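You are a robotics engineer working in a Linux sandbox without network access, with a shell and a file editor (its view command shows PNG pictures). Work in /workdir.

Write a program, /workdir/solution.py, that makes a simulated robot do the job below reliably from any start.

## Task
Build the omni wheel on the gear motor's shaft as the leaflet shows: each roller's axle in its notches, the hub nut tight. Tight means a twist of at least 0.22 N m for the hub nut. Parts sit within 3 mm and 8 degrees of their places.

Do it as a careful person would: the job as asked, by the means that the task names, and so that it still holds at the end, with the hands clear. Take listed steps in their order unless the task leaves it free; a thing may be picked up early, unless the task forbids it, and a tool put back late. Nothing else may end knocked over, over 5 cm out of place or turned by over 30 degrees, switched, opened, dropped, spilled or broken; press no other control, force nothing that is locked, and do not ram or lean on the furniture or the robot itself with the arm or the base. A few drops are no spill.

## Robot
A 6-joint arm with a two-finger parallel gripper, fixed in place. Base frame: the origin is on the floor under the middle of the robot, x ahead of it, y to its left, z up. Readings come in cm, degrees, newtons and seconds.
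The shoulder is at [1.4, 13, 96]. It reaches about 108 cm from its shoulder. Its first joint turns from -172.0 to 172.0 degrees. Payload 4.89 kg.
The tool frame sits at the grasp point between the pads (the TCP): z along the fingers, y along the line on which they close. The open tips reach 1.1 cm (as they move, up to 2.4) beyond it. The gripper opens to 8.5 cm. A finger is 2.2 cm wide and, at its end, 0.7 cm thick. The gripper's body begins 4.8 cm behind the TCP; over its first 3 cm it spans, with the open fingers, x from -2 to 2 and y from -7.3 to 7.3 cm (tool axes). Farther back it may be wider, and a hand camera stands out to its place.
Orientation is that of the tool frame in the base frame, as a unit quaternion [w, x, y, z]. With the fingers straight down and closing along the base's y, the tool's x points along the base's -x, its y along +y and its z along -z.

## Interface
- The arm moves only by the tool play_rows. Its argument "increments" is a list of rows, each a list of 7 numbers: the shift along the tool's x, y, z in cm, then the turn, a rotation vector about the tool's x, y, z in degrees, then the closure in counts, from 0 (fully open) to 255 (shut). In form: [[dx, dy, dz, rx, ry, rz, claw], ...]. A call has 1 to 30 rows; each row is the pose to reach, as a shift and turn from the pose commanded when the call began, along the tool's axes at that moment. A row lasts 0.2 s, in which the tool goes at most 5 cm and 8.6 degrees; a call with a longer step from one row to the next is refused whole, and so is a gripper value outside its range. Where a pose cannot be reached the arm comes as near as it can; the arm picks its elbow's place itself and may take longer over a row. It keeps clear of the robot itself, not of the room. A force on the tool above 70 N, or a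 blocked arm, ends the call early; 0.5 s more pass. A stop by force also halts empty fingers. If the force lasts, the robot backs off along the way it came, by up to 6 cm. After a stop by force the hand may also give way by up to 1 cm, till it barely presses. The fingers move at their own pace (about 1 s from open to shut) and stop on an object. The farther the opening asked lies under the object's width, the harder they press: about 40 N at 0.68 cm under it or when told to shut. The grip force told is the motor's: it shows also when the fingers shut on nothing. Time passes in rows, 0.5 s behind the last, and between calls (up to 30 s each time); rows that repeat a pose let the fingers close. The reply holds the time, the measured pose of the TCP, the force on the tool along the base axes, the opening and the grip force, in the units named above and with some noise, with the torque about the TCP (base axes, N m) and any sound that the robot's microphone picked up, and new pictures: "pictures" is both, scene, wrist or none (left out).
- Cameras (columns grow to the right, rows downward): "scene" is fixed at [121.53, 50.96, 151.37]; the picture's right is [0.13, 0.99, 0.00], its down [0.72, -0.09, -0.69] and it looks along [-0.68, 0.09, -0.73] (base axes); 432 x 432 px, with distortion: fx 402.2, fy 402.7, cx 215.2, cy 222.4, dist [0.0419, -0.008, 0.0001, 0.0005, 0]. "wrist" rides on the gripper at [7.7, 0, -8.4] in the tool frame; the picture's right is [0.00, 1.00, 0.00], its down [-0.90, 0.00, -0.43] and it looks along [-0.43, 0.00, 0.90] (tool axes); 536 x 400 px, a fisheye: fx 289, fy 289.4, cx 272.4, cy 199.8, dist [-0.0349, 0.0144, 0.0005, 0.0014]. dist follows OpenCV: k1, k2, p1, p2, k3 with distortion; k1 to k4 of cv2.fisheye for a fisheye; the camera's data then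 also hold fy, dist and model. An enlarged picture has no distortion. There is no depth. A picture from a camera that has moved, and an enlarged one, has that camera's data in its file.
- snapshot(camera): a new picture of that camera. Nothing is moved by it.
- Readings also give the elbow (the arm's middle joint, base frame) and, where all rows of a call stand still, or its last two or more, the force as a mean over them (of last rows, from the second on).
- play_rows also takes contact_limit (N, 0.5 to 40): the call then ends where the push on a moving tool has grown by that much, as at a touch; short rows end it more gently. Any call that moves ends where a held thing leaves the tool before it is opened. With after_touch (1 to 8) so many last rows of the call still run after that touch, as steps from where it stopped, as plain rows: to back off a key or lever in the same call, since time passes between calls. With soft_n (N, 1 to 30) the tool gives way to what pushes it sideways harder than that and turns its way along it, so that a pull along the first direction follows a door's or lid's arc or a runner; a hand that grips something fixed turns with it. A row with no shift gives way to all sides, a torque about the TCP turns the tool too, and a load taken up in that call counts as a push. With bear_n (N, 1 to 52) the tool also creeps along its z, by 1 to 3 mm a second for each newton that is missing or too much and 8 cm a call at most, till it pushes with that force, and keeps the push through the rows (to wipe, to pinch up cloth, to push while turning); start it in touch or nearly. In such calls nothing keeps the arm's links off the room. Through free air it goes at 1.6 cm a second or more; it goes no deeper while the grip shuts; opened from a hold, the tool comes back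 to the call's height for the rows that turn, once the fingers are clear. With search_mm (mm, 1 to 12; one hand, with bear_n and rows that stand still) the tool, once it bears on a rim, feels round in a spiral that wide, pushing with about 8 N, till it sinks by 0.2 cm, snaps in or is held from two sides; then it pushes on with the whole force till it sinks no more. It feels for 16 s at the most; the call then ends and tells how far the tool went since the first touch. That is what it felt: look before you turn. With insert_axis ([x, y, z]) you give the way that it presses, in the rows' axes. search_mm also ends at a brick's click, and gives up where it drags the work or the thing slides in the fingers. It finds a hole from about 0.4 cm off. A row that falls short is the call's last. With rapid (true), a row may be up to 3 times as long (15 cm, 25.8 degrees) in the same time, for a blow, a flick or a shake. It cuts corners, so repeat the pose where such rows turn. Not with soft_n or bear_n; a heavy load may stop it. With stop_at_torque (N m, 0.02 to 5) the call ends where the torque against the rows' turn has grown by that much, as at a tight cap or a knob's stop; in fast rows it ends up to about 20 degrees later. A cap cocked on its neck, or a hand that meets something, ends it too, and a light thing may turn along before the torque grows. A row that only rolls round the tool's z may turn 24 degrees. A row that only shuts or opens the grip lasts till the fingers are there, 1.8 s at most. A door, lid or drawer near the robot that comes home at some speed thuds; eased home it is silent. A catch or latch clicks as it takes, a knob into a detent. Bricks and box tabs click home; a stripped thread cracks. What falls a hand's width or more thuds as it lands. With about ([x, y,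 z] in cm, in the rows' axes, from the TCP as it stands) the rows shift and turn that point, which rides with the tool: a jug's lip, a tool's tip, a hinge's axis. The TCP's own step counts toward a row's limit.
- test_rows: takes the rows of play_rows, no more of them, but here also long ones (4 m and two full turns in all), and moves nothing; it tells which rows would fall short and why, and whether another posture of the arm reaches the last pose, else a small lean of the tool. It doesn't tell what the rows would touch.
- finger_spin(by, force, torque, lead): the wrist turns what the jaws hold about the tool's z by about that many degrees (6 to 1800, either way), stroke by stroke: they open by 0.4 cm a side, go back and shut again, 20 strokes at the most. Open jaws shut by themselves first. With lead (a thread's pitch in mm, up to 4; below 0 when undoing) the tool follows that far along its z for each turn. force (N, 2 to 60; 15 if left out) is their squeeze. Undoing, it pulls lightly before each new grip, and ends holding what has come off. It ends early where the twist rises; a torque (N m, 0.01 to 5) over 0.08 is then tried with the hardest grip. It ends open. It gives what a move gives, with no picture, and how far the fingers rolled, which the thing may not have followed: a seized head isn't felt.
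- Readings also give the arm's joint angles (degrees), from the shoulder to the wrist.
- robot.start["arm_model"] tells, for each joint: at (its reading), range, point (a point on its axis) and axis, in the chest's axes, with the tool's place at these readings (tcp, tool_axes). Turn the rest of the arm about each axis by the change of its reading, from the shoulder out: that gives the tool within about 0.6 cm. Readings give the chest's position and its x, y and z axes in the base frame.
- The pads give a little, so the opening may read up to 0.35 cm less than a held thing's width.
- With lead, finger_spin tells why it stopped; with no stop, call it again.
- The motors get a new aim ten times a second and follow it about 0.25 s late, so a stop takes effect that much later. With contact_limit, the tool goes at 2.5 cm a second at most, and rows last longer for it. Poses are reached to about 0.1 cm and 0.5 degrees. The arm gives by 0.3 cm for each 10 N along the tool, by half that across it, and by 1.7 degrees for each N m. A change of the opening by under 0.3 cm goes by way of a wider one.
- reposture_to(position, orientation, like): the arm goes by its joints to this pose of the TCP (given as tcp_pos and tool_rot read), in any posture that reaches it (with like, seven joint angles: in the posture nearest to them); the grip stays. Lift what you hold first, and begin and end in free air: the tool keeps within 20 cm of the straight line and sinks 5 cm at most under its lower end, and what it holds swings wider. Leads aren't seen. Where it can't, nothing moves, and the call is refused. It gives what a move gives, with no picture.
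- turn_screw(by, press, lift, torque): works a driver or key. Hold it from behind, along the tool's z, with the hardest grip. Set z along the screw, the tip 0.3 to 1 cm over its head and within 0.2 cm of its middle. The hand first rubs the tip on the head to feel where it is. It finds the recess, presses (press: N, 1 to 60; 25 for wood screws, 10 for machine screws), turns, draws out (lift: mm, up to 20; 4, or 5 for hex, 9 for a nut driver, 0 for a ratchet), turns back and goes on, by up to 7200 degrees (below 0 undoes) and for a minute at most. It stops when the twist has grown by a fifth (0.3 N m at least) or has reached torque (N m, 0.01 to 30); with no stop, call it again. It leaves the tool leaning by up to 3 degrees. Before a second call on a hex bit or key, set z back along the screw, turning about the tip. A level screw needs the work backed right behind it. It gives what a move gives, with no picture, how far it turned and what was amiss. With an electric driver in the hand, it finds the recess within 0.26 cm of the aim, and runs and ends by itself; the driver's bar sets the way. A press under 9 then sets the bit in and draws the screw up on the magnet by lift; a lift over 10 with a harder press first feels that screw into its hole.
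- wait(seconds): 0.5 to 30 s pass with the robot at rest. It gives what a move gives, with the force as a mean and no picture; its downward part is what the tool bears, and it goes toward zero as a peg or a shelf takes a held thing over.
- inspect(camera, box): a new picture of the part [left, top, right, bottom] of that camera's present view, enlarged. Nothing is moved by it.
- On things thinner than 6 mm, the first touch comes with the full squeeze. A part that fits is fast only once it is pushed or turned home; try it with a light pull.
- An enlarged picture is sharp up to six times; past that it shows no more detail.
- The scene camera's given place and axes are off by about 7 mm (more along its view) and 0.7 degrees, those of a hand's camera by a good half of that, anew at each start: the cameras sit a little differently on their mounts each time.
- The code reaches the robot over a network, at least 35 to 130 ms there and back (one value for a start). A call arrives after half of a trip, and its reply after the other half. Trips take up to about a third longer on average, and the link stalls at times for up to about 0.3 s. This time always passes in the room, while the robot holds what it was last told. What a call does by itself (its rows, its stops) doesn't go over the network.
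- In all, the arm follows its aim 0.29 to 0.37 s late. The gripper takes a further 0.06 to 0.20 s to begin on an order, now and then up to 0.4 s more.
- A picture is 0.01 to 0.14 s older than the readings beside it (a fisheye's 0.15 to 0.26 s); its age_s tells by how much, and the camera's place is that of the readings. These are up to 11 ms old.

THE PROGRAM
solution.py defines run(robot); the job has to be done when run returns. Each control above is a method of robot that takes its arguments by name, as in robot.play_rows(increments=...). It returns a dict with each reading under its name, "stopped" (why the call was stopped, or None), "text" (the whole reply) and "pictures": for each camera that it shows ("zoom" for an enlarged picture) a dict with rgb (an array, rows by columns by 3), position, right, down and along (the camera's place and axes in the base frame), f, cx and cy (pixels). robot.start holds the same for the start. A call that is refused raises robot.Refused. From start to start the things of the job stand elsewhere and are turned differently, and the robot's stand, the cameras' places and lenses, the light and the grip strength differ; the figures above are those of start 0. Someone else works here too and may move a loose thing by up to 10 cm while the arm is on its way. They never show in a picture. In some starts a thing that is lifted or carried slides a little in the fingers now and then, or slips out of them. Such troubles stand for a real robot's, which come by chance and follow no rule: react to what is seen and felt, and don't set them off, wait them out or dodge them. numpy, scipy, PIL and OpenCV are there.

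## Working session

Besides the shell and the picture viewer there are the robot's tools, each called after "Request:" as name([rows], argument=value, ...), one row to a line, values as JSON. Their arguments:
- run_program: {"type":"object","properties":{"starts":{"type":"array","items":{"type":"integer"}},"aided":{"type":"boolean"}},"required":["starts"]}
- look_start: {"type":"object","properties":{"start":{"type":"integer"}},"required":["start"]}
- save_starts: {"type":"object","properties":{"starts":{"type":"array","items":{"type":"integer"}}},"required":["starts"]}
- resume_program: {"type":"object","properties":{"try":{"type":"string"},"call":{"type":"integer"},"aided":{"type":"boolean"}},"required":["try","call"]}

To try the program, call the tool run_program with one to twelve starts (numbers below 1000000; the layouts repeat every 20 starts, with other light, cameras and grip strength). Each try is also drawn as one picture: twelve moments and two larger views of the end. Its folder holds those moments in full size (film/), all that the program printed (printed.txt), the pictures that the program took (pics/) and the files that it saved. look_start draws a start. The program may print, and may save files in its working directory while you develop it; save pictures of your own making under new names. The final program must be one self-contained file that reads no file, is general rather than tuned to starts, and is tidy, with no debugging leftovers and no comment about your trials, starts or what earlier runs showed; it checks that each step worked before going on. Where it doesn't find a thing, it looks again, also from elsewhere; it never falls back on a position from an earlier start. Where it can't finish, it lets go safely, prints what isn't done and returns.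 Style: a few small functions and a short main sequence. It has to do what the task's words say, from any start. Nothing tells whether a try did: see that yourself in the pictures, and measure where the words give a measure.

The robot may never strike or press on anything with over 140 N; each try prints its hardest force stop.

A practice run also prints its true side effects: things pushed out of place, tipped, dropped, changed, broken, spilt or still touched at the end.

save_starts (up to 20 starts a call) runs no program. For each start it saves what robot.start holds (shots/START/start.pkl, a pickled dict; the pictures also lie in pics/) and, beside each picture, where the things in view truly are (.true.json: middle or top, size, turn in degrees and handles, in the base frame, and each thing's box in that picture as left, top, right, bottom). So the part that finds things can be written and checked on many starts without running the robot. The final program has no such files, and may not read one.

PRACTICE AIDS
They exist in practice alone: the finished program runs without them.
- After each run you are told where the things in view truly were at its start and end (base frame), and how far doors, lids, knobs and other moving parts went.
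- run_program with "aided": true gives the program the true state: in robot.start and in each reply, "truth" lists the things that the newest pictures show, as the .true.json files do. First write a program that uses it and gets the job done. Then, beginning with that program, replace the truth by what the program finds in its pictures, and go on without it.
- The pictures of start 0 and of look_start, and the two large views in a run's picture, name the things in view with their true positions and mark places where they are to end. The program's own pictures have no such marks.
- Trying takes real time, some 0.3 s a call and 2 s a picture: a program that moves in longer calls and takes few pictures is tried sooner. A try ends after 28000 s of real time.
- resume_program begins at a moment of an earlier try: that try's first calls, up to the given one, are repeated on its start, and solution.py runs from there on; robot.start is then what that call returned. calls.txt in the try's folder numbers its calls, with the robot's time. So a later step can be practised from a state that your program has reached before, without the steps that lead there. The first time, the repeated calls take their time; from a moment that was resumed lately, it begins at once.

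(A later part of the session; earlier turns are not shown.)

View /workdir/v/sc0.png

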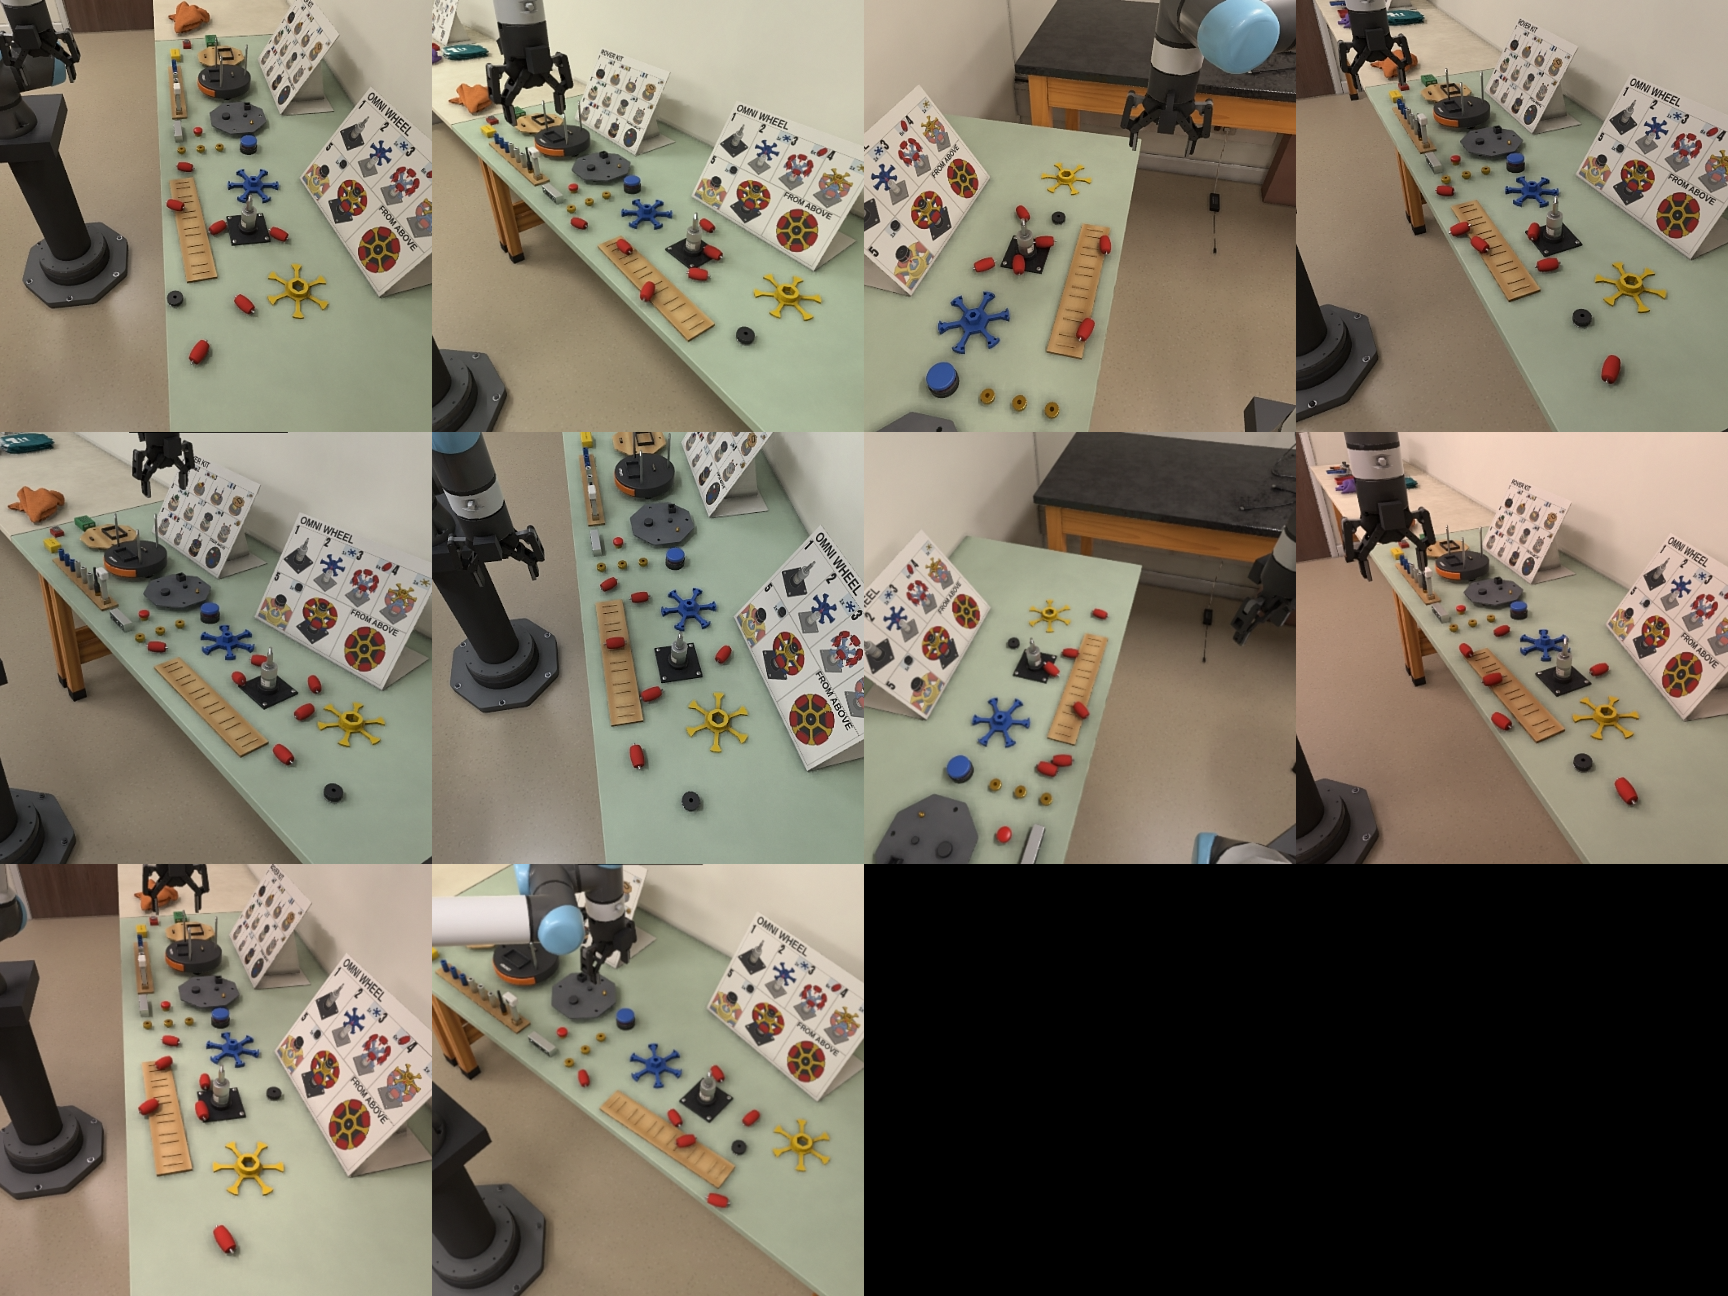

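View /workdir/v/sc1.png

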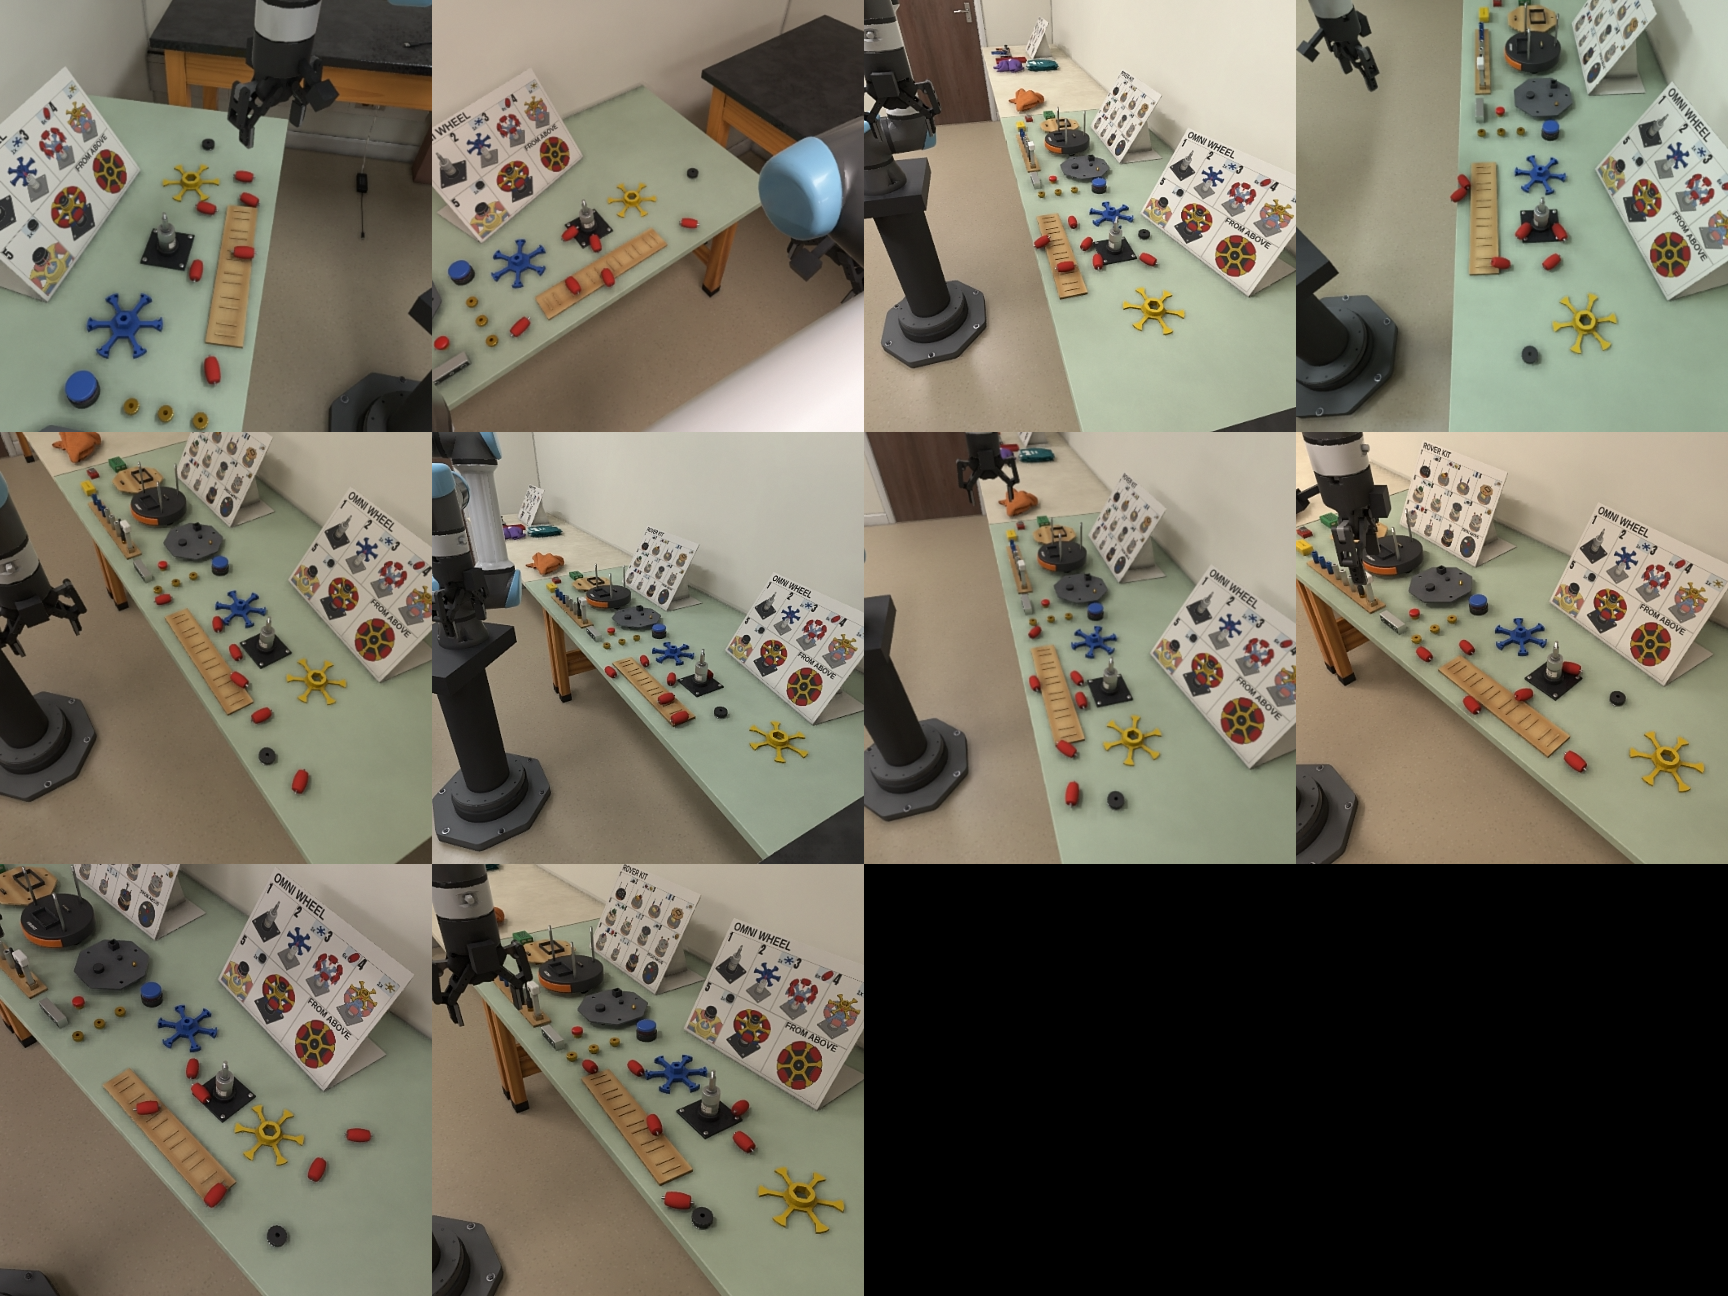

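```bash
cd /workdir; python3 -c "
import pickle,json,numpy as np
for i in range(20):
  d=pickle.load(open(f'shots/{i}/start.pkl','rb'))
  t=json.load(open(f'shots/{i}/pics/000_scene.true.json'))
  print(i,d['tcp_pos'],d['tool_rot'],d['joint angles'],d['chest position'],d['chest axes'][0],'cam',d['pictures']['scene']['position'],d['pictures']['scene']['f'],d['pictures']['wrist']['f'])
  for o in t['things']:
    print('    ',o['name'],o['centre'],o['yaw'],o['tilt'],o['foot_top_z'], 'r=%.0f'%np.hypot(*o['centre'][:2]), o['size'] if o['name']!='roller' else '')
"
```

```text
0 [36.1, 24.87, 109.55] [0.0, 0.0, 1.0, 0.0] [19.5, -17.0, 0.0, 111.2, 94.2, 90.0, 19.5] [0.0, -0.01, 95.99] [1.0, 0.0, 0.0] cam [121.53  50.96 151.37] 402.2 289.0
     notched hub [37.0, 71.1, 75.5] -128.0 0 [74.0, 77.0] r=80 [13.5, 14.4, 3.0]
     hub cover [72.7, 74.7, 74.9] -103.0 0 [74.0, 75.9] r=104 [13.3, 14.3, 1.9]
     roller [52.5, 59.0, 75.3] -148.0 0 [74.0, 76.6] r=79 
     roller [43.8, 48.7, 76.1] -30.0 0 [74.8, 77.4] r=65 
     roller [27.2, 52.4, 75.3] -21.0 0 [74.0, 76.6] r=59 
     roller [75.6, 62.0, 75.3] -54.0 0 [74.0, 76.6] r=98 
     roller [56.6, 74.0, 75.3] -42.0 0 [74.0, 76.6] r=93 
     roller [85.2, 51.3, 75.3] 52.0 0 [74.0, 76.6] r=99 
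     hub nut [72.1, 47.1, 74.8] -109.0 0 [74.0, 75.6] r=86 [3.6, 3.6, 1.6]
1 [39.45, 36.92, 113.22] [0.0, 0.0, 1.0, 0.0] [32.2, -1.6, 0.0, 93.2, 91.6, 90.0, 32.2] [0.0, -0.0, 96.02] [1.0, -0.0002, 0.0] cam [108.72   7.32 142.54] 412.5 289.0
     notched hub [33.1, 67.8, 75.5] -161.0 0 [74.0, 77.0] r=75 [13.5, 14.4, 3.0]
     hub cover [77.0, 72.8, 74.9] 75.0 0 [74.0, 75.9] r=106 [13.3, 14.3, 1.9]
     roller [26.4, 49.7, 75.3] -69.0 0 [74.0, 76.6] r=56 
     roller [60.6, 61.2, 75.3] -52.0 60 [73.5, 77.1] r=86 
     roller [42.9, 52.9, 76.2] -93.0 0 [74.9, 77.6] r=68 
     roller [58.3, 48.0, 76.1] 33.0 0 [74.8, 77.4] r=76 
     roller [57.7, 69.1, 75.9] 98.0 0 [74.6, 77.2] r=90 
     roller [48.4, 76.5, 75.3] 84.0 0 [74.0, 76.6] r=91 
     hub nut [78.8, 56.6, 74.8] 12.0 0 [74.0, 75.6] r=97 [3.6, 3.6, 1.6]
     roller board [54.8, 51.5, 74.5] -3.0 0 [74.0, 75.1] r=75 [36.0, 7.2, 1.1]
2 [44.19, 34.81, 108.88] [0.0, 0.0, 1.0, 0.0] [27.3, 1.4, 0.0, 96.5, 97.9, 90.0, 27.4] [-0.01, -0.0, 96.0] [1.0, -0.0002, 0.0] cam [-20.22  36.55 154.06] 431.5 289.0
     notched hub [22.9, 67.1, 75.5] 25.0 0 [74.0, 77.0] r=71 [13.5, 14.4, 3.0]
     hub cover [72.5, 58.9, 74.9] -116.0 0 [74.0, 75.9] r=93 [13.3, 14.3, 1.9]
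     roller [24.9, 43.9, 76.1] 75.0 0 [74.8, 77.4] r=50 
     roller [46.3, 58.2, 75.9] -163.0 0 [74.6, 77.2] r=74 
     roller [55.1, 66.4, 75.3] 130.0 0 [74.0, 76.6] r=86 
     roller [38.2, 62.2, 75.9] -71.0 0 [74.6, 77.2] r=73 
     roller [48.2, 43.7, 76.1] -76.0 0 [74.8, 77.4] r=65 
     roller [37.0, 70.1, 75.3] -142.0 0 [74.0, 76.6] r=79 
     hub nut [55.9, 57.1, 74.8] 68.0 0 [74.0, 75.6] r=80 [3.6, 3.6, 1.6]
     roller board [37.4, 47.1, 74.5] 0.0 0 [74.0, 75.1] r=60 [36.0, 7.2, 1.1]
3 [22.54, 38.11, 105.59] [0.0, 0.0, 1.0, 0.0] [47.7, -12.4, 0.0, 113.8, 101.4, 90.0, 47.7] [0.01, 0.0, 95.99] [1.0, 0.0, 0.0] cam [124.4   23.03 141.71] 451.8 289.0
     notched hub [33.3, 71.1, 75.5] 30.0 0 [74.0, 77.0] r=79 [13.5, 14.4, 3.0]
     hub cover [73.5, 73.5, 74.9] -44.0 0 [74.0, 75.9] r=104 [13.3, 14.3, 1.9]
     roller [61.6, 60.6, 75.3] 170.0 150 [73.5, 77.1] r=86 
     roller [42.2, 47.5, 75.7] -12.0 19 [73.4, 78.0] r=64 
     roller [50.1, 49.5, 76.1] -72.0 1 [74.8, 77.5] r=70 
     roller [24.4, 49.7, 75.3] -37.0 0 [74.0, 76.6] r=55 
     roller [50.7, 62.8, 75.9] -124.0 0 [74.6, 77.2] r=81 
     roller [89.0, 57.9, 75.3] -139.0 0 [74.0, 76.6] r=106 
     hub nut [77.1, 59.6, 74.8] 145.0 0 [74.0, 75.6] r=97 [3.6, 3.6, 1.6]
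     thumb nut [18.5, 51.8, 74.8] -90.0 0 [74.0, 75.6] r=55 [2.6, 2.6, 1.6]
     stereo camera [8.5, 51.3, 75.3] 0.0 0 [74.0, 76.6] r=52 [8.8, 2.4, 2.6]
     thumb nut [18.5, 57.8, 74.8] -90.0 0 [74.0, 75.6] r=61 [2.6, 2.6, 1.6]
     camera mast [-3.2, 52.3, 79.9] 0.0 0 [74.8, 85.0] r=52 [4.0, 2.2, 10.2]
     stop cap [9.5, 57.8, 75.2] 0.0 0 [74.0, 76.4] r=59 [3.0, 3.0, 2.4]
     thumb nut [18.5, 63.8, 74.8] -90.0 0 [74.0, 75.6] r=66 [2.6, 2.6, 1.6]
     roller board [49.0, 52.5, 74.5] 0.0 0 [74.0, 75.1] r=72 [36.0, 7.2, 1.1]
4 [18.62, 56.38, 112.52] [0.0, 0.0, 1.0, 0.0] [64.0, 9.5, 0.0, 82.2, 91.7, 90.0, 64.0] [-0.02, 0.0, 96.0] [1.0, -0.0002, 0.0] cam [133.01  -6.63 159.01] 583.0 289.0
     notched hub [32.2, 64.8, 75.5] -178.0 0 [74.0, 77.0] r=72 [13.5, 14.4, 3.0]
     hub cover [72.0, 69.5, 74.9] -87.0 0 [74.0, 75.9] r=100 [13.3, 14.3, 1.9]
     roller [24.9, 48.2, 75.3] -42.0 0 [74.0, 76.6] r=54 
     roller [44.2, 66.3, 75.3] -51.0 0 [74.0, 76.6] r=80 
     roller [47.3, 57.6, 75.7] 76.0 21 [73.4, 78.1] r=75 
     roller [64.5, 62.8, 75.4] -175.0 78 [73.8, 76.9] r=90 
     roller [58.4, 71.0, 75.3] -118.0 0 [74.0, 76.6] r=92 
     roller [71.9, 50.9, 75.3] 89.0 0 [74.0, 76.6] r=88 
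     hub nut [84.4, 52.6, 74.8] 5.0 0 [74.0, 75.6] r=99 [3.6, 3.6, 1.6]
     thumb nut [18.5, 58.8, 74.8] -90.0 0 [74.0, 75.6] r=62 [2.6, 2.6, 1.6]
     thumb nut [18.5, 52.8, 74.8] -90.0 0 [74.0, 75.6] r=56 [2.6, 2.6, 1.6]
     laser scanner [19.5, 67.8, 75.9] 0.0 0 [74.0, 77.8] r=71 [5.4, 5.4, 3.8]
     stop cap [9.5, 52.8, 75.2] 0.0 0 [74.0, 76.4] r=54 [3.0, 3.0, 2.4]
     thumb nut [18.5, 46.8, 74.8] -90.0 0 [74.0, 75.6] r=50 [2.6, 2.6, 1.6]
     camera mast [-3.2, 47.3, 79.9] 0.0 0 [74.8, 85.0] r=47 [4.0, 2.2, 10.2]
     stereo camera [8.5, 46.3, 75.3] 0.0 0 [74.0, 76.6] r=47 [8.8, 2.4, 2.6]
5 [54.43, 29.59, 105.47] [0.001, -0.001, 1.0, 0.0] [17.8, 9.2, 0.0, 93.0, 102.3, 90.0, 17.7] [0.0, -0.01, 95.98] [1.0, 0.0, 0.0] cam [112.95  45.99 161.77] 427.5 289.0
     notched hub [42.2, 67.9, 75.5] -2.0 0 [74.0, 77.0] r=80 [13.5, 14.4, 3.0]
     hub cover [74.6, 67.2, 74.9] -107.0 0 [74.0, 75.9] r=100 [13.3, 14.3, 1.9]
     roller [30.6, 48.2, 75.3] -150.0 0 [74.0, 76.6] r=57 
     roller [36.7, 55.8, 75.3] -177.0 0 [74.0, 76.6] r=67 
     roller [51.0, 47.5, 76.1] 0.0 0 [74.8, 77.4] r=70 
     roller [80.1, 48.5, 75.3] -87.0 0 [74.0, 76.6] r=94 
     roller [58.2, 72.9, 75.3] 45.0 0 [74.0, 76.6] r=93 
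     roller [66.1, 53.9, 75.3] 15.0 0 [74.0, 76.6] r=85 
     hub nut [90.7, 57.6, 74.8] 39.0 0 [74.0, 75.6] r=107 [3.6, 3.6, 1.6]
     roller board [54.0, 47.5, 74.5] 0.0 0 [74.0, 75.1] r=72 [36.0, 7.2, 1.1]
6 [43.12, -16.22, 109.77] [0.0, 0.0, 1.0, 0.0] [-42.9, -14.8, 0.0, 109.4, 94.6, 90.0, -42.9] [-0.01, 0.0, 95.99] [1.0, 0.0002, 0.0] cam [ 19.99  33.74 158.68] 366.4 289.0
     notched hub [69.1, 28.5, 75.5] 86.0 0 [74.0, 77.0] r=75 [13.5, 14.4, 3.0]
     hub cover [97.2, 0.6, 74.9] -177.0 0 [74.0, 75.9] r=97 [13.3, 14.3, 1.9]
     roller [52.0, 23.9, 75.3] -49.0 0 [74.0, 76.6] r=57 
     roller [76.6, 10.3, 75.9] -60.0 26 [73.3, 78.5] r=77 
     roller [52.1, 19.9, 75.3] -29.0 180 [74.0, 76.6] r=56 
     roller [61.1, 9.7, 76.2] -81.0 5 [74.6, 77.7] r=62 
     roller [79.4, 2.8, 75.5] 134.0 14 [73.5, 77.5] r=79 
     roller [88.9, -13.2, 75.3] -57.0 0 [74.0, 76.6] r=90 
     hub nut [91.5, 15.5, 74.8] 102.0 0 [74.0, 75.6] r=93 [3.6, 3.6, 1.6]
7 [40.21, 36.52, 108.83] [0.0, 0.0, 1.0, 0.0] [31.4, -0.8, 0.0, 98.9, 98.0, 90.0, 31.4] [0.01, 0.01, 96.0] [1.0, -0.0002, 0.0] cam [110.67  22.9  137.6 ] 425.9 289.0
     notched hub [28.2, 75.7, 75.5] -178.0 0 [74.0, 77.0] r=81 [13.5, 14.4, 3.0]
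     hub cover [58.8, 72.4, 74.9] 96.0 0 [74.0, 75.9] r=93 [13.3, 14.3, 1.9]
     roller [22.8, 54.8, 76.1] -87.0 0 [74.8, 77.4] r=59 
     roller [45.2, 81.0, 75.3] 1.0 0 [74.0, 76.6] r=93 
     roller [17.1, 68.1, 75.3] 10.0 0 [74.0, 76.6] r=70 
     roller [76.6, 62.7, 75.3] 80.0 0 [74.0, 76.6] r=99 
     roller [50.4, 51.3, 75.3] -73.0 150 [73.5, 77.1] r=72 
     roller [37.3, 55.5, 76.1] -3.0 2 [74.8, 77.5] r=67 
     hub nut [67.5, 60.1, 74.8] 138.0 0 [74.0, 75.6] r=90 [3.6, 3.6, 1.6]
     roller board [40.4, 58.1, 74.5] 2.0 0 [74.0, 75.1] r=71 [36.0, 7.2, 1.1]
8 [27.2, 56.4, 108.45] [0.0, 0.0, 1.0, 0.0] [56.6, 13.4, 0.0, 83.5, 96.9, 90.0, 56.6] [-0.0, -0.0, 96.0] [1.0, -0.0002, 0.0] cam [129.67  46.8  146.57] 436.7 289.0
     notched hub [38.0, 68.6, 75.5] -86.0 0 [74.0, 77.0] r=78 [13.5, 14.4, 3.0]
     hub cover [76.7, 64.0, 74.9] 171.0 0 [74.0, 75.9] r=100 [13.3, 14.3, 1.9]
     roller [32.6, 52.6, 75.3] 155.0 0 [74.0, 76.6] r=62 
     roller [58.0, 45.2, 76.1] 34.0 60 [74.3, 77.9] r=74 
     roller [50.8, 59.2, 75.4] 83.0 7 [73.7, 77.0] r=78 
     roller [42.9, 49.9, 76.2] -142.0 12 [74.3, 78.1] r=66 
     roller [60.9, 56.8, 75.9] -86.0 0 [74.6, 77.2] r=83 
     roller [91.9, 56.2, 75.3] 109.0 0 [74.0, 76.6] r=108 
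     hub nut [57.0, 74.8, 74.8] -29.0 0 [74.0, 75.6] r=94 [3.6, 3.6, 1.6]
     thumb nut [23.5, 58.8, 74.8] -90.0 0 [74.0, 75.6] r=63 [2.6, 2.6, 1.6]
     thumb nut [23.5, 52.8, 74.8] -90.0 0 [74.0, 75.6] r=58 [2.6, 2.6, 1.6]
     laser scanner [24.5, 67.8, 75.9] 0.0 0 [74.0, 77.8] r=72 [5.4, 5.4, 3.8]
     thumb nut [23.5, 46.8, 74.8] -90.0 0 [74.0, 75.6] r=52 [2.6, 2.6, 1.6]
     stop cap [14.5, 52.8, 75.2] 0.0 0 [74.0, 76.4] r=55 [3.0, 3.0, 2.4]
     stereo camera [13.5, 46.3, 75.3] 0.0 0 [74.0, 76.6] r=48 [8.8, 2.4, 2.6]
     camera mast [1.8, 47.3, 79.9] 0.0 0 [74.8, 85.0] r=47 [4.0, 2.2, 10.2]
9 [23.86, 49.62, 108.64] [0.0, 0.0, 1.0, 0.0] [55.5, 3.0, 0.0, 95.2, 98.2, 90.0, 55.5] [-0.0, -0.0, 96.0] [1.0, 0.0, 0.0] cam [ 92.78 -15.75 193.2 ] 569.1 289.0
     notched hub [31.1, 56.6, 75.5] -13.0 0 [74.0, 77.0] r=65 [13.5, 14.4, 3.0]
     hub cover [73.2, 61.5, 74.9] -89.0 0 [74.0, 75.9] r=96 [13.3, 14.3, 1.9]
     roller [46.0, 46.8, 75.3] 68.0 120 [73.5, 77.2] r=66 
     roller [45.5, 64.7, 75.3] -116.0 0 [74.0, 76.6] r=79 
     roller [20.2, 40.5, 75.3] 57.0 0 [74.0, 76.6] r=45 
     roller [60.0, 59.2, 75.3] -6.0 60 [73.5, 77.1] r=84 
     roller [52.5, 43.0, 76.2] -27.0 6 [74.6, 77.8] r=68 
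     roller [67.2, 36.2, 75.3] -65.0 120 [73.5, 77.1] r=76 
     hub nut [62.6, 50.6, 74.8] 148.0 0 [74.0, 75.6] r=80 [3.6, 3.6, 1.6]
     thumb nut [13.5, 47.8, 74.8] -90.0 0 [74.0, 75.6] r=50 [2.6, 2.6, 1.6]
     thumb nut [13.5, 53.8, 74.8] -90.0 0 [74.0, 75.6] r=55 [2.6, 2.6, 1.6]
     thumb nut [13.5, 41.8, 74.8] -90.0 0 [74.0, 75.6] r=44 [2.6, 2.6, 1.6]
     laser scanner [14.5, 62.8, 75.9] 0.0 0 [74.0, 77.8] r=64 [5.4, 5.4, 3.8]
     stop cap [4.5, 47.8, 75.2] 0.0 0 [74.0, 76.4] r=48 [3.0, 3.0, 2.4]
     stereo camera [3.5, 41.3, 75.3] 0.0 0 [74.0, 76.6] r=41 [8.8, 2.4, 2.6]
     roller board [47.2, 41.5, 74.5] 4.0 0 [74.0, 75.1] r=63 [36.0, 7.2, 1.1]
10 [39.99, 33.64, 112.63] [0.0, 0.0, 1.0, 0.0] [28.4, -4.4, 0.0, 96.6, 92.2, 90.0, 28.4] [-0.0, 0.01, 95.99] [1.0, 0.0, 0.0] cam [ -0.99  72.11 154.16] 450.1 289.0
     notched hub [44.7, 61.4, 75.5] -34.0 0 [74.0, 77.0] r=76 [13.5, 14.4, 3.0]
     hub cover [71.8, 29.6, 74.9] -152.0 0 [74.0, 75.9] r=78 [13.3, 14.3, 1.9]
     roller [47.4, 43.4, 75.3] -131.0 0 [74.0, 76.6] r=64 
     roller [27.5, 52.5, 75.3] -114.0 0 [74.0, 76.6] r=59 
     roller [57.9, 21.5, 75.3] 113.0 0 [74.0, 76.6] r=62 
     roller [45.2, 32.5, 76.1] 142.0 4 [74.7, 77.6] r=56 
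     roller [65.2, 17.7, 75.3] 134.0 0 [74.0, 76.6] r=68 
     roller [61.3, 31.7, 75.3] 127.0 60 [73.5, 77.1] r=69 
     hub nut [81.4, 18.1, 74.8] 8.0 0 [74.0, 75.6] r=83 [3.6, 3.6, 1.6]
     roller board [44.0, 35.8, 74.5] -42.0 0 [74.0, 75.1] r=57 [36.0, 7.2, 1.1]
11 [62.99, 6.55, 113.5] [0.0, 0.0, 1.0, 0.0] [-7.0, 8.9, 0.0, 81.5, 90.4, 90.0, -7.0] [0.01, 0.01, 96.0] [1.0, 0.0, 0.0] cam [ 25.62  -2.21 162.32] 392.3 289.0
     notched hub [32.4, 62.7, 75.5] 92.0 0 [74.0, 77.0] r=71 [13.5, 14.4, 3.0]
     hub cover [68.8, 63.1, 74.9] -64.0 0 [74.0, 75.9] r=93 [13.3, 14.3, 1.9]
     roller [25.0, 45.9, 75.3] -74.0 0 [74.0, 76.6] r=52 
     roller [40.0, 47.5, 76.1] 0.0 0 [74.8, 77.4] r=62 
     roller [47.4, 62.1, 75.8] -93.0 22 [73.4, 78.2] r=78 
     roller [51.3, 55.3, 75.5] -15.0 14 [73.4, 77.5] r=75 
     roller [76.1, 45.5, 75.3] 43.0 0 [74.0, 76.6] r=89 
     roller [48.1, 44.2, 76.1] 167.0 0 [74.8, 77.4] r=65 
     hub nut [90.1, 60.3, 74.8] 158.0 0 [74.0, 75.6] r=108 [3.6, 3.6, 1.6]
12 [51.9, 21.17, 114.0] [0.0, 0.0, 1.0, 0.0] [9.4, -0.6, 0.0, 91.1, 90.4, 90.0, 9.4] [-0.01, 0.02, 95.99] [1.0, -0.0002, 0.0] cam [125.96  36.22 142.01] 359.1 289.0
     notched hub [36.4, 71.5, 75.5] 86.0 0 [74.0, 77.0] r=80 [13.5, 14.4, 3.0]
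     hub cover [75.9, 68.4, 74.9] 94.0 0 [74.0, 75.9] r=102 [13.3, 14.3, 1.9]
     roller [60.1, 74.0, 75.3] 125.0 0 [74.0, 76.6] r=95 
     roller [37.9, 58.2, 75.3] -95.0 0 [74.0, 76.6] r=69 
     roller [49.3, 59.5, 75.3] 48.0 0 [74.0, 76.6] r=77 
     roller [57.5, 60.3, 75.3] -103.0 0 [74.0, 76.6] r=83 
     roller [57.9, 51.2, 76.1] 0.0 0 [74.8, 77.4] r=77 
     roller [45.8, 47.1, 76.0] 179.0 29 [73.4, 78.5] r=66 
     hub nut [49.0, 77.7, 74.8] -86.0 0 [74.0, 75.6] r=92 [3.6, 3.6, 1.6]
13 [45.8, -5.81, 105.42] [0.0, -0.001, 1.0, -0.001] [-27.7, -14.4, 0.0, 115.5, 101.2, 90.1, -27.8] [-0.0, -0.0, 96.0] [1.0, 0.0, 0.0] cam [ 11.27 -83.67 162.28] 405.5 289.0
     notched hub [72.4, -38.2, 75.5] 93.0 0 [74.0, 77.0] r=82 [13.5, 14.4, 3.0]
     hub cover [45.9, -73.4, 74.9] 50.0 0 [74.0, 75.9] r=87 [13.3, 14.3, 1.9]
     roller [54.2, -47.9, 75.9] 93.0 0 [74.6, 77.2] r=72 
     roller [55.7, -24.6, 75.3] -18.0 0 [74.0, 76.6] r=61 
     roller [51.5, -26.8, 75.3] -90.0 150 [73.5, 77.1] r=58 
     roller [52.4, -58.6, 75.3] -98.0 0 [74.0, 76.6] r=79 
     roller [60.2, -54.9, 75.9] 158.0 0 [74.6, 77.2] r=81 
     roller [43.6, -49.9, 76.1] 49.0 33 [73.3, 78.8] r=66 
     hub nut [32.1, -69.1, 74.8] -20.0 0 [74.0, 75.6] r=76 [3.6, 3.6, 1.6]
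     thumb nut [73.0, -14.4, 74.8] 135.0 0 [74.0, 75.6] r=74 [2.6, 2.6, 1.6]
     roller board [52.1, -35.8, 74.5] -135.0 0 [74.0, 75.1] r=63 [36.0, 7.2, 1.1]
14 [52.32, 24.66, 105.49] [0.0, 0.0, 1.0, 0.0] [13.2, 3.4, 0.0, 99.5, 102.9, 90.0, 13.2] [-0.0, -0.01, 96.02] [1.0, 0.0, 0.0] cam [105.29  27.32 156.25] 402.9 289.0
     notched hub [37.5, 73.9, 75.5] -161.0 0 [74.0, 77.0] r=83 [13.5, 14.4, 3.0]
     hub cover [68.0, 76.5, 74.9] -37.0 0 [74.0, 75.9] r=102 [13.3, 14.3, 1.9]
     roller [23.3, 56.2, 75.4] -10.0 131 [73.5, 77.2] r=61 
     roller [59.1, 59.7, 76.1] -75.0 0 [74.8, 77.4] r=84 
     roller [39.9, 64.8, 75.3] 65.0 120 [73.5, 77.1] r=76 
     roller [69.7, 59.0, 75.3] -1.0 0 [74.0, 76.6] r=91 
     roller [86.5, 57.1, 75.3] -146.0 0 [74.0, 76.6] r=104 
     roller [50.9, 63.8, 75.3] 80.0 0 [74.0, 76.6] r=82 
     hub nut [78.4, 54.5, 74.8] 85.0 0 [74.0, 75.6] r=95 [3.6, 3.6, 1.6]
     roller board [47.3, 56.7, 74.5] -2.0 0 [74.0, 75.1] r=74 [36.0, 7.2, 1.1]
15 [38.12, -32.58, 104.3] [0.0, 0.0, 1.0, 0.0] [-62.4, -5.7, 0.0, 110.2, 104.5, 90.0, -62.5] [-0.0, 0.01, 96.0] [1.0, 0.0002, 0.0] cam [ 93.31 -94.26 139.33] 382.9 289.0
     notched hub [73.1, 18.1, 75.5] -30.0 0 [74.0, 77.0] r=75 [13.5, 14.4, 3.0]
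     hub cover [106.4, -17.0, 74.9] 123.0 0 [74.0, 75.9] r=108 [13.3, 14.3, 1.9]
     roller [76.1, 1.2, 75.3] 6.0 30 [73.5, 77.1] r=76 
     roller [57.1, 0.1, 75.3] -132.0 150 [73.5, 77.1] r=57 
     roller [85.9, 6.4, 75.9] -128.0 4 [74.5, 77.4] r=86 
     roller [82.0, -16.9, 76.1] 135.0 0 [74.8, 77.4] r=84 
     roller [76.9, -9.9, 76.1] -45.0 0 [74.8, 77.4] r=78 
     roller [65.5, 9.4, 75.3] -151.0 90 [74.0, 76.6] r=66 
     hub nut [92.0, -10.4, 74.8] -57.0 0 [74.0, 75.6] r=93 [3.6, 3.6, 1.6]
16 [7.29, 49.74, 114.58] [0.0, 0.0, 1.0, 0.0] [72.9, -1.7, 0.0, 91.3, 89.6, 90.0, 72.9] [0.01, 0.0, 96.01] [1.0, -0.0002, 0.0] cam [109.97  46.52 151.16] 385.7 289.0
     notched hub [22.8, 73.4, 75.5] 3.0 0 [74.0, 77.0] r=77 [13.5, 14.4, 3.0]
     hub cover [59.6, 72.1, 74.9] 122.0 0 [74.0, 75.9] r=94 [13.3, 14.3, 1.9]
     roller [37.4, 64.2, 75.3] 104.0 60 [73.5, 77.1] r=74 
     roller [59.0, 56.1, 75.4] 132.0 8 [73.7, 77.1] r=81 
     roller [36.4, 52.6, 75.3] -85.0 0 [74.0, 76.6] r=64 
     roller [14.4, 56.5, 75.3] -136.0 0 [74.0, 76.6] r=58 
     roller [70.0, 54.8, 75.3] -112.0 0 [74.0, 76.6] r=89 
     roller [45.5, 63.2, 75.3] -90.0 0 [74.0, 76.6] r=78 
     hub nut [73.4, 63.2, 74.8] -55.0 0 [74.0, 75.6] r=97 [3.6, 3.6, 1.6]
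     camera mast [-13.2, 57.3, 79.9] 0.0 0 [74.8, 85.0] r=59 [4.0, 2.2, 10.2]
     thumb nut [8.5, 56.8, 74.8] -90.0 0 [74.0, 75.6] r=57 [2.6, 2.6, 1.6]
     stereo camera [-1.5, 56.3, 75.3] 0.0 0 [74.0, 76.6] r=56 [8.8, 2.4, 2.6]
     thumb nut [8.5, 62.8, 74.8] -90.0 0 [74.0, 75.6] r=63 [2.6, 2.6, 1.6]
     stop cap [-0.5, 62.8, 75.2] 0.0 0 [74.0, 76.4] r=63 [3.0, 3.0, 2.4]
     thumb nut [8.5, 68.8, 74.8] -90.0 0 [74.0, 75.6] r=69 [2.6, 2.6, 1.6]
17 [54.52, -12.97, 113.44] [0.001, 0.0, 1.0, 0.0] [-30.5, -1.1, 0.0, 92.3, 91.3, 90.0, -30.5] [0.01, -0.01, 95.99] [1.0, 0.0002, 0.0] cam [ 78.02 -77.2  151.14] 448.8 289.0
     notched hub [80.6, 14.6, 75.5] -56.0 0 [74.0, 77.0] r=82 [13.5, 14.4, 3.0]
     hub cover [109.3, -23.9, 74.9] -45.0 0 [74.0, 75.9] r=112 [13.3, 14.3, 1.9]
     roller [66.7, 9.4, 75.3] 36.0 90 [74.0, 76.6] r=67 
     roller [56.2, 6.7, 75.3] 44.0 0 [74.0, 76.6] r=57 
     roller [69.2, -10.1, 75.3] 37.0 0 [74.0, 76.6] r=70 
     roller [80.9, -7.5, 75.9] -49.0 25 [73.4, 78.3] r=81 
     roller [92.6, 1.1, 75.9] -113.0 0 [74.6, 77.2] r=93 
     roller [90.8, -25.0, 75.3] 44.0 0 [74.0, 76.6] r=94 
     hub nut [102.4, -7.8, 74.8] 42.0 0 [74.0, 75.6] r=103 [3.6, 3.6, 1.6]
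     roller board [75.3, -8.1, 74.5] -45.0 0 [74.0, 75.1] r=76 [36.0, 7.2, 1.1]
18 [54.92, 28.88, 105.92] [0.001, 0.0, 1.0, 0.0] [16.9, 9.2, 0.0, 92.4, 101.6, 90.0, 16.9] [-0.01, -0.0, 95.98] [1.0, 0.0, 0.0] cam [ 36.92 -53.37 161.18] 475.6 289.0
     notched hub [83.1, 7.0, 75.5] 155.0 0 [74.0, 77.0] r=83 [13.5, 14.4, 3.0]
     hub cover [77.2, -26.4, 74.9] -83.0 0 [74.0, 75.9] r=82 [13.3, 14.3, 1.9]
     roller [75.7, -3.7, 75.4] -47.0 107 [73.7, 77.0] r=76 
     roller [61.7, -5.7, 76.1] -121.0 0 [74.8, 77.4] r=62 
     roller [72.6, -10.1, 75.9] 177.0 0 [74.6, 77.2] r=73 
     roller [90.3, -39.0, 75.3] -135.0 0 [74.0, 76.6] r=98 
     roller [78.2, -38.4, 75.3] -71.0 0 [74.0, 76.6] r=87 
     roller [59.5, -29.4, 76.1] 99.0 0 [74.8, 77.4] r=66 
     hub nut [63.1, -42.2, 74.8] -154.0 0 [74.0, 75.6] r=76 [3.6, 3.6, 1.6]
     camera mast [62.3, 43.2, 79.9] -90.0 0 [74.8, 85.0] r=76 [4.0, 2.2, 10.2]
     stereo camera [61.3, 31.5, 75.3] -90.0 0 [74.0, 76.6] r=69 [8.8, 2.4, 2.6]
     thumb nut [61.8, 21.5, 74.8] 180.0 0 [74.0, 75.6] r=65 [2.6, 2.6, 1.6]
     stop cap [67.8, 30.5, 75.2] -90.0 0 [74.0, 76.4] r=74 [3.0, 3.0, 2.4]
     thumb nut [67.8, 21.5, 74.8] 180.0 0 [74.0, 75.6] r=71 [2.6, 2.6, 1.6]
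     antenna [62.3, 48.5, 79.2] 180.0 0 [74.8, 83.6] r=79 [1.7, 1.7, 8.8]
     thumb nut [73.8, 21.5, 74.8] 180.0 0 [74.0, 75.6] r=77 [2.6, 2.6, 1.6]
19 [36.1, 29.86, 105.25] [0.0, 0.0, 1.0, 0.0] [26.4, -11.0, 0.0, 113.1, 102.2, 90.0, 26.3] [0.0, 0.0, 96.0] [1.0, -0.0002, 0.0] cam [104.92  14.05 142.8 ] 485.4 289.0
     notched hub [32.5, 69.5, 75.5] -88.0 0 [74.0, 77.0] r=77 [13.5, 14.4, 3.0]
     hub cover [73.6, 66.6, 74.9] -46.0 0 [74.0, 75.9] r=99 [13.3, 14.3, 1.9]
     roller [26.4, 62.1, 75.3] -90.0 150 [73.5, 77.1] r=67 
     roller [45.7, 54.5, 76.1] 71.0 3 [74.7, 77.5] r=71 
     roller [50.7, 72.9, 75.6] -163.0 22 [73.3, 78.0] r=89 
     roller [20.2, 53.3, 75.5] 89.0 12 [73.6, 77.4] r=57 
     roller [58.6, 66.9, 75.3] 87.0 0 [74.0, 76.6] r=89 
     roller [63.1, 47.8, 75.3] -45.0 90 [74.0, 76.6] r=79 
     hub nut [68.0, 49.3, 74.8] -52.0 0 [74.0, 75.6] r=84 [3.6, 3.6, 1.6]
     roller board [40.2, 52.3, 74.5] -4.0 0 [74.0, 75.1] r=66 [36.0, 7.2, 1.1]
     thumb nut [13.5, 51.8, 74.8] -90.0 0 [74.0, 75.6] r=54 [2.6, 2.6, 1.6]
```

```bash
cd /workdir; cat > base.py <<'EOF'
import numpy as np, cv2, pickle, os
from scipy.spatial.transform import Rotation as Rot

def down(yaw, lean=0.0, toward=None):
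    """Tool frame, fingers down; yaw = direction the hand camera looks to (tool -x)."""
    R = Rot.from_euler('z', yaw, degrees=True).as_matrix() @ np.diag([-1., 1, -1])
    if lean:
        a = np.radians(yaw if toward is None else toward)
        R = Rot.from_rotvec(np.radians(lean) * np.array([np.sin(a), -np.cos(a), 0])).as_matrix() @ R
    return R

class Arm:
    def __init__(s, robot):
        s.r = robot; s.take(robot.start); s.claw = 0; s.n = 0
    def take(s, o):
        s.o = o
        if 'tcp_pos' in o:
            s.p = np.array(o['tcp_pos'], float)
            w, x, y, z = o['tool_rot']; s.R = Rot.from_quat([x, y, z, w]).as_matrix()
        return o
    def rows(s, p, R, claw, step=4.0, turn=8.0):
        d = s.R.T @ (np.array(p, float) - s.p); w = np.degrees(Rot.from_matrix(s.R.T @ R).as_rotvec())
        n = int(max(1, np.ceil(np.linalg.norm(d) / step), np.ceil(np.linalg.norm(w) / turn)))
        return [[*(d * k / n), *(w * k / n), claw] for k in range(1, n + 1)]
    def go(s, p=None, R=None, claw=None, step=4.0, turn=8.0, hold=0, **kw):
        p = s.p if p is None else p; R = s.R if R is None else R
        if claw is not None: s.claw = claw
        while True:
            rows = s.rows(p, R, s.claw, step, turn)
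            rows += [rows[-1]] * hold
            o = s.take(s.r.play_rows(increments=[[float(v) for v in r] for r in rows[:30]], **kw))
            if len(rows) <= 30 or o['stopped']: return o
    def save(s, pic, name):
        pic = dict(pic); pic['tcp'] = s.p.copy(); pic['R'] = s.R.copy()
        pickle.dump(pic, open(name + '.pkl', 'wb'))
        return pic
    def snap(s, name, cam='wrist'):
        o = s.r.snapshot(camera=cam); return s.save(o['pictures'][cam], name)
    def zoom(s, name, box, cam='wrist'):
        o = s.r.inspect(camera=cam, box=[int(v) for v in box]); return s.save(o['pictures']['zoom'], name)
EOF
cat > e1.py <<'EOF'
def run(robot):
    a = Arm(robot)
    print(os.getcwd(), os.listdir('.'), os.path.exists('/workdir/base.py'))
    o = a.go([40, 55, 110], down(90)); print(o['text'])
    o = a.go([52, 72, 105], down(90, 15)); print(o['text'])
    p = a.snap('leaf'); print({k: v for k, v in p.items() if k != 'rgb'})
    p = a.zoom('leafz', [130, 60, 400, 330]); print({k: (v if k != 'rgb' else v.shape) for k, v in p.items()})
    o = robot.inspect(camera='wrist', box=[200, 100, 300, 200]); print(o['text'], o.keys(), o['pictures']['zoom']['rgb'].shape)
    o = a.go([37, 69, 100], down(90)); 
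    o = a.go([37, 69, 86], down(90)); print(o['text'])
    a.snap('hub')
    o = a.go([37, 69, 100], down(90)); 
    o = a.go([55, 63, 100], down(60)); 
    a.snap('motor')
    o = a.go([55, 63, 92], down(60)); 
    a.snap('motor2')
    o = a.go([62, 62, 95], down(45, 15)); print(o['text'])
    a.snap('cover')
EOF
cat base.py e1.py > solution.py
```

```text
(no output)
```

Request:
run_program(starts=[0], aided=true)

```text
start 0: the program ran to its end; ended at 15 s after 15 calls; force stops 0; side effects: none; picture: runs/002_start0/film.png
truly, at the start (base frame, cm): notched hub middle [37.0, 71.1, 75.5], turned -128.0 degrees; hub cover middle [72.7, 74.7, 74.9], turned -103.0 degrees; roller middle [52.5, 59.0, 75.3], turned -148.0 degrees; roller middle [43.8, 48.7, 76.1], turned -30.0 degrees; roller middle [27.2, 52.4, 75.3], turned -21.0 degrees; roller middle [75.6, 62.0, 75.3], turned -54.0 degrees; roller middle [56.6, 74.0, 75.3], turned -42.0 degrees; roller middle [85.2, 51.3, 75.3], turned 52.0 degrees; hub nut middle [72.1, 47.1, 74.8], turned -109.0 degrees
truly, at the end (base frame, cm): notched hub middle [37.0, 71.1, 75.5], turned -128.0 degrees; hub cover middle [72.7, 74.7, 74.9], turned -103.0 degrees; roller middle [52.5, 59.0, 75.3], turned -148.0 degrees; roller middle [43.8, 48.7, 76.1], turned -30.0 degrees; roller middle [27.2, 52.4, 75.3], turned -21.0 degrees; roller middle [75.6, 62.0, 75.3], turned -54.0 degrees; roller middle [56.6, 74.0, 75.3], turned -42.0 degrees; roller middle [85.2, 51.3, 75.3], turned 52.0 degrees; hub nut middle [72.1, 47.1, 74.8], turned -109.0 degrees; roller board middle [49.6, 52.2, 74.5], turned 4.0 degrees; leaflet middle [54.5, 98.1, 87.3], turned 10.0 degrees
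1.0, 0.0, 0.0], [0.0, 1.0, 0.0], [0.0, 0.0, 1.0]]
time_s: 5.1
tcp_pos: [52.07, 71.92, 105.16]
tool_rot: [0.089, -0.701, 0.702, 0.093]
ft_force: [0.2, 1.3, 0.5]
wrist_torque: [-0.02, -0.01, 0.02]
width: 8.54
grip_force: 0.0
joint angles: [45.3, 45.3, 0.0, 43.5, 99.2, 79.5, -43.7]
elbow: [26.33, 21.96, 125.91]
joints allow a turn about the tool's z of: [210.0, -130.0]
chest position: [0.0, -0.01, 95.99]
chest axes: [[1.0, 0.0, 0.0], [0.0, 1.0, 0.0], [0.0, 0.0, 1.0]]
{'position': array([ 52.11,  62.36, 111.31]), 'right': array([-1.0e+00, -3.0e-04,  5.1e-03]), 'down': array([0.0031, 0.7623, 0.6473]), 'along': array([-0.0041,  0.6473, -0.7623]), 'f': 289.0, 'cx': 272.4, 'cy': 199.8, 'fy': 289.4, 'dist': array([-0.0349,  0.0144,  0.0005,  0.0014]), 'model': 'fisheye', 'age_s': 0.191, 'tcp': array([ 52.07,  71.92, 105.16]), 'R': array([[-2.12934975e-03, -9.99983013e-01, -5.42579501e-03],
       [-9.66900652e-01,  6.74477280e-04,  2.55152257e-01],
       [-2.55144263e-01,  5.78951313e-03, -9.66885664e-01]])}
{'position': array([ 52.11,  62.35, 111.32]), 'right': array([-1.0e+00, -1.0e-04,  4.7e-03]), 'down': array([0.003 , 0.7617, 0.648 ]), 'along': array([-0.0036,  0.648 , -0.7617]), 'f': 474.6, 'cx': 285.4, 'cy': 279.2, 'age_s': 0.204, 'rgb': (536, 536, 3), 'tcp': array([ 52.07,  71.92, 105.16]), 'R': array([[-2.12934975e-03, -9.99983013e-01, -5.42579501e-03],
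       [-9.66900652e-01,  6.74477280e-04,  2.55152257e-01],
       [-2.55144263e-01,  5.78951313e-03, -9.66885664e-01]])}
5.00 times; it has an f, cx and cy of its own dict_keys(['stopped', 'text', '5.00 times; it has an f, cx and cy of its own', 'truth', 'pictures']) (536, 536, 3)
time_s: 8.8
tcp_pos: [36.97, 68.92, 85.99]
tool_rot: [-0.001, -0.707, 0.708, 0.001]
ft_force: [-0.3, -0.3, 0.8]
wrist_torque: [0.02, 0.0, 0.0]
width: 8.54
grip_force: 0.1
joint angles: [55.6, 43.0, 0.0, 72.5, 115.5, 89.9, -34.3]
elbow: [21.96, 24.25, 127.24]
joints allow a turn about the tool's z of: [210.0, -140.0]
chest position: [0.0, -0.01, 95.99]
chest axes: [[1.0, 0.0, 0.0], [0.0, 1.0, 0.0], [0.0, 0.0, 1.0]]
time_s: 15.1
tcp_pos: [61.95, 62.05, 95.09]
tool_rot: [0.118, -0.38, 0.916, 0.052]
ft_force: [0.4, 0.8, 0.8]
wrist_torque: [0.0, 0.0, -0.03]
width: 8.54
grip_force: 0.1
joint angles: [38.1, 42.9, 0.0, 63.7, 121.3, 88.0, -6.6]
elbow: [28.12, 18.21, 127.21]
joints allow a turn about the tool's z of: [180.0, -160.0]
chest position: [0.0, -0.01, 95.99]
chest axes: [[1.0, -0.0001, 0.0], [0.0001, 1.0, 0.0], [0.0, 0.0, 1.0]]
```

```bash
cd /workdir; ls -R runs/002_start0; head -5 runs/002_start0/printed.txt; cat runs/002_start0/calls.txt
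```

```text
runs/002_start0:
calls.txt
cover.pkl
film
film.png
hub.pkl
leaf.pkl
leafz.pkl
motor.pkl
motor2.pkl
pics
printed.txt
solution.py

runs/002_start0/film:
00_0s.png
01_0s.png
02_5s.png
03_5s.png
04_5s.png
05_5s.png
06_10s.png
07_10s.png
08_10s.png
09_10s.png
10_15s.png
11_15s.png

runs/002_start0/pics:
000_scene.json
000_scene.png
000_wrist.json
000_wrist.png
004_wrist.json
004_wrist.png
005_zoom.json
005_zoom.png
006_zoom.json
006_zoom.png
009_wrist.json
009_wrist.png
013_wrist.json
013_wrist.png
015_wrist.json
015_wrist.png
017_wrist.json
017_wrist.png
/workdir/runs/002_start0 ['.link', 'solution.py', 'printed.txt', 'pics'] True
time_s: 3.1
tcp_pos: [39.94, 54.94, 109.88]
tool_rot: [-0.001, 0.708, -0.706, 0.001]
ft_force: [-0.1, -0.2, -0.2]
1 3.1 s play_rows
2 5.1 s play_rows
3 5.2 s snapshot
4 5.2 s inspect
5 5.3 s inspect
6 7.1 s play_rows
7 8.8 s play_rows
8 8.9 s snapshot
9 10.4 s play_rows
10 12.2 s play_rows
11 12.2 s snapshot
12 13.6 s play_rows
13 13.7 s snapshot
14 15.1 s play_rows
15 15.2 s snapshot
```

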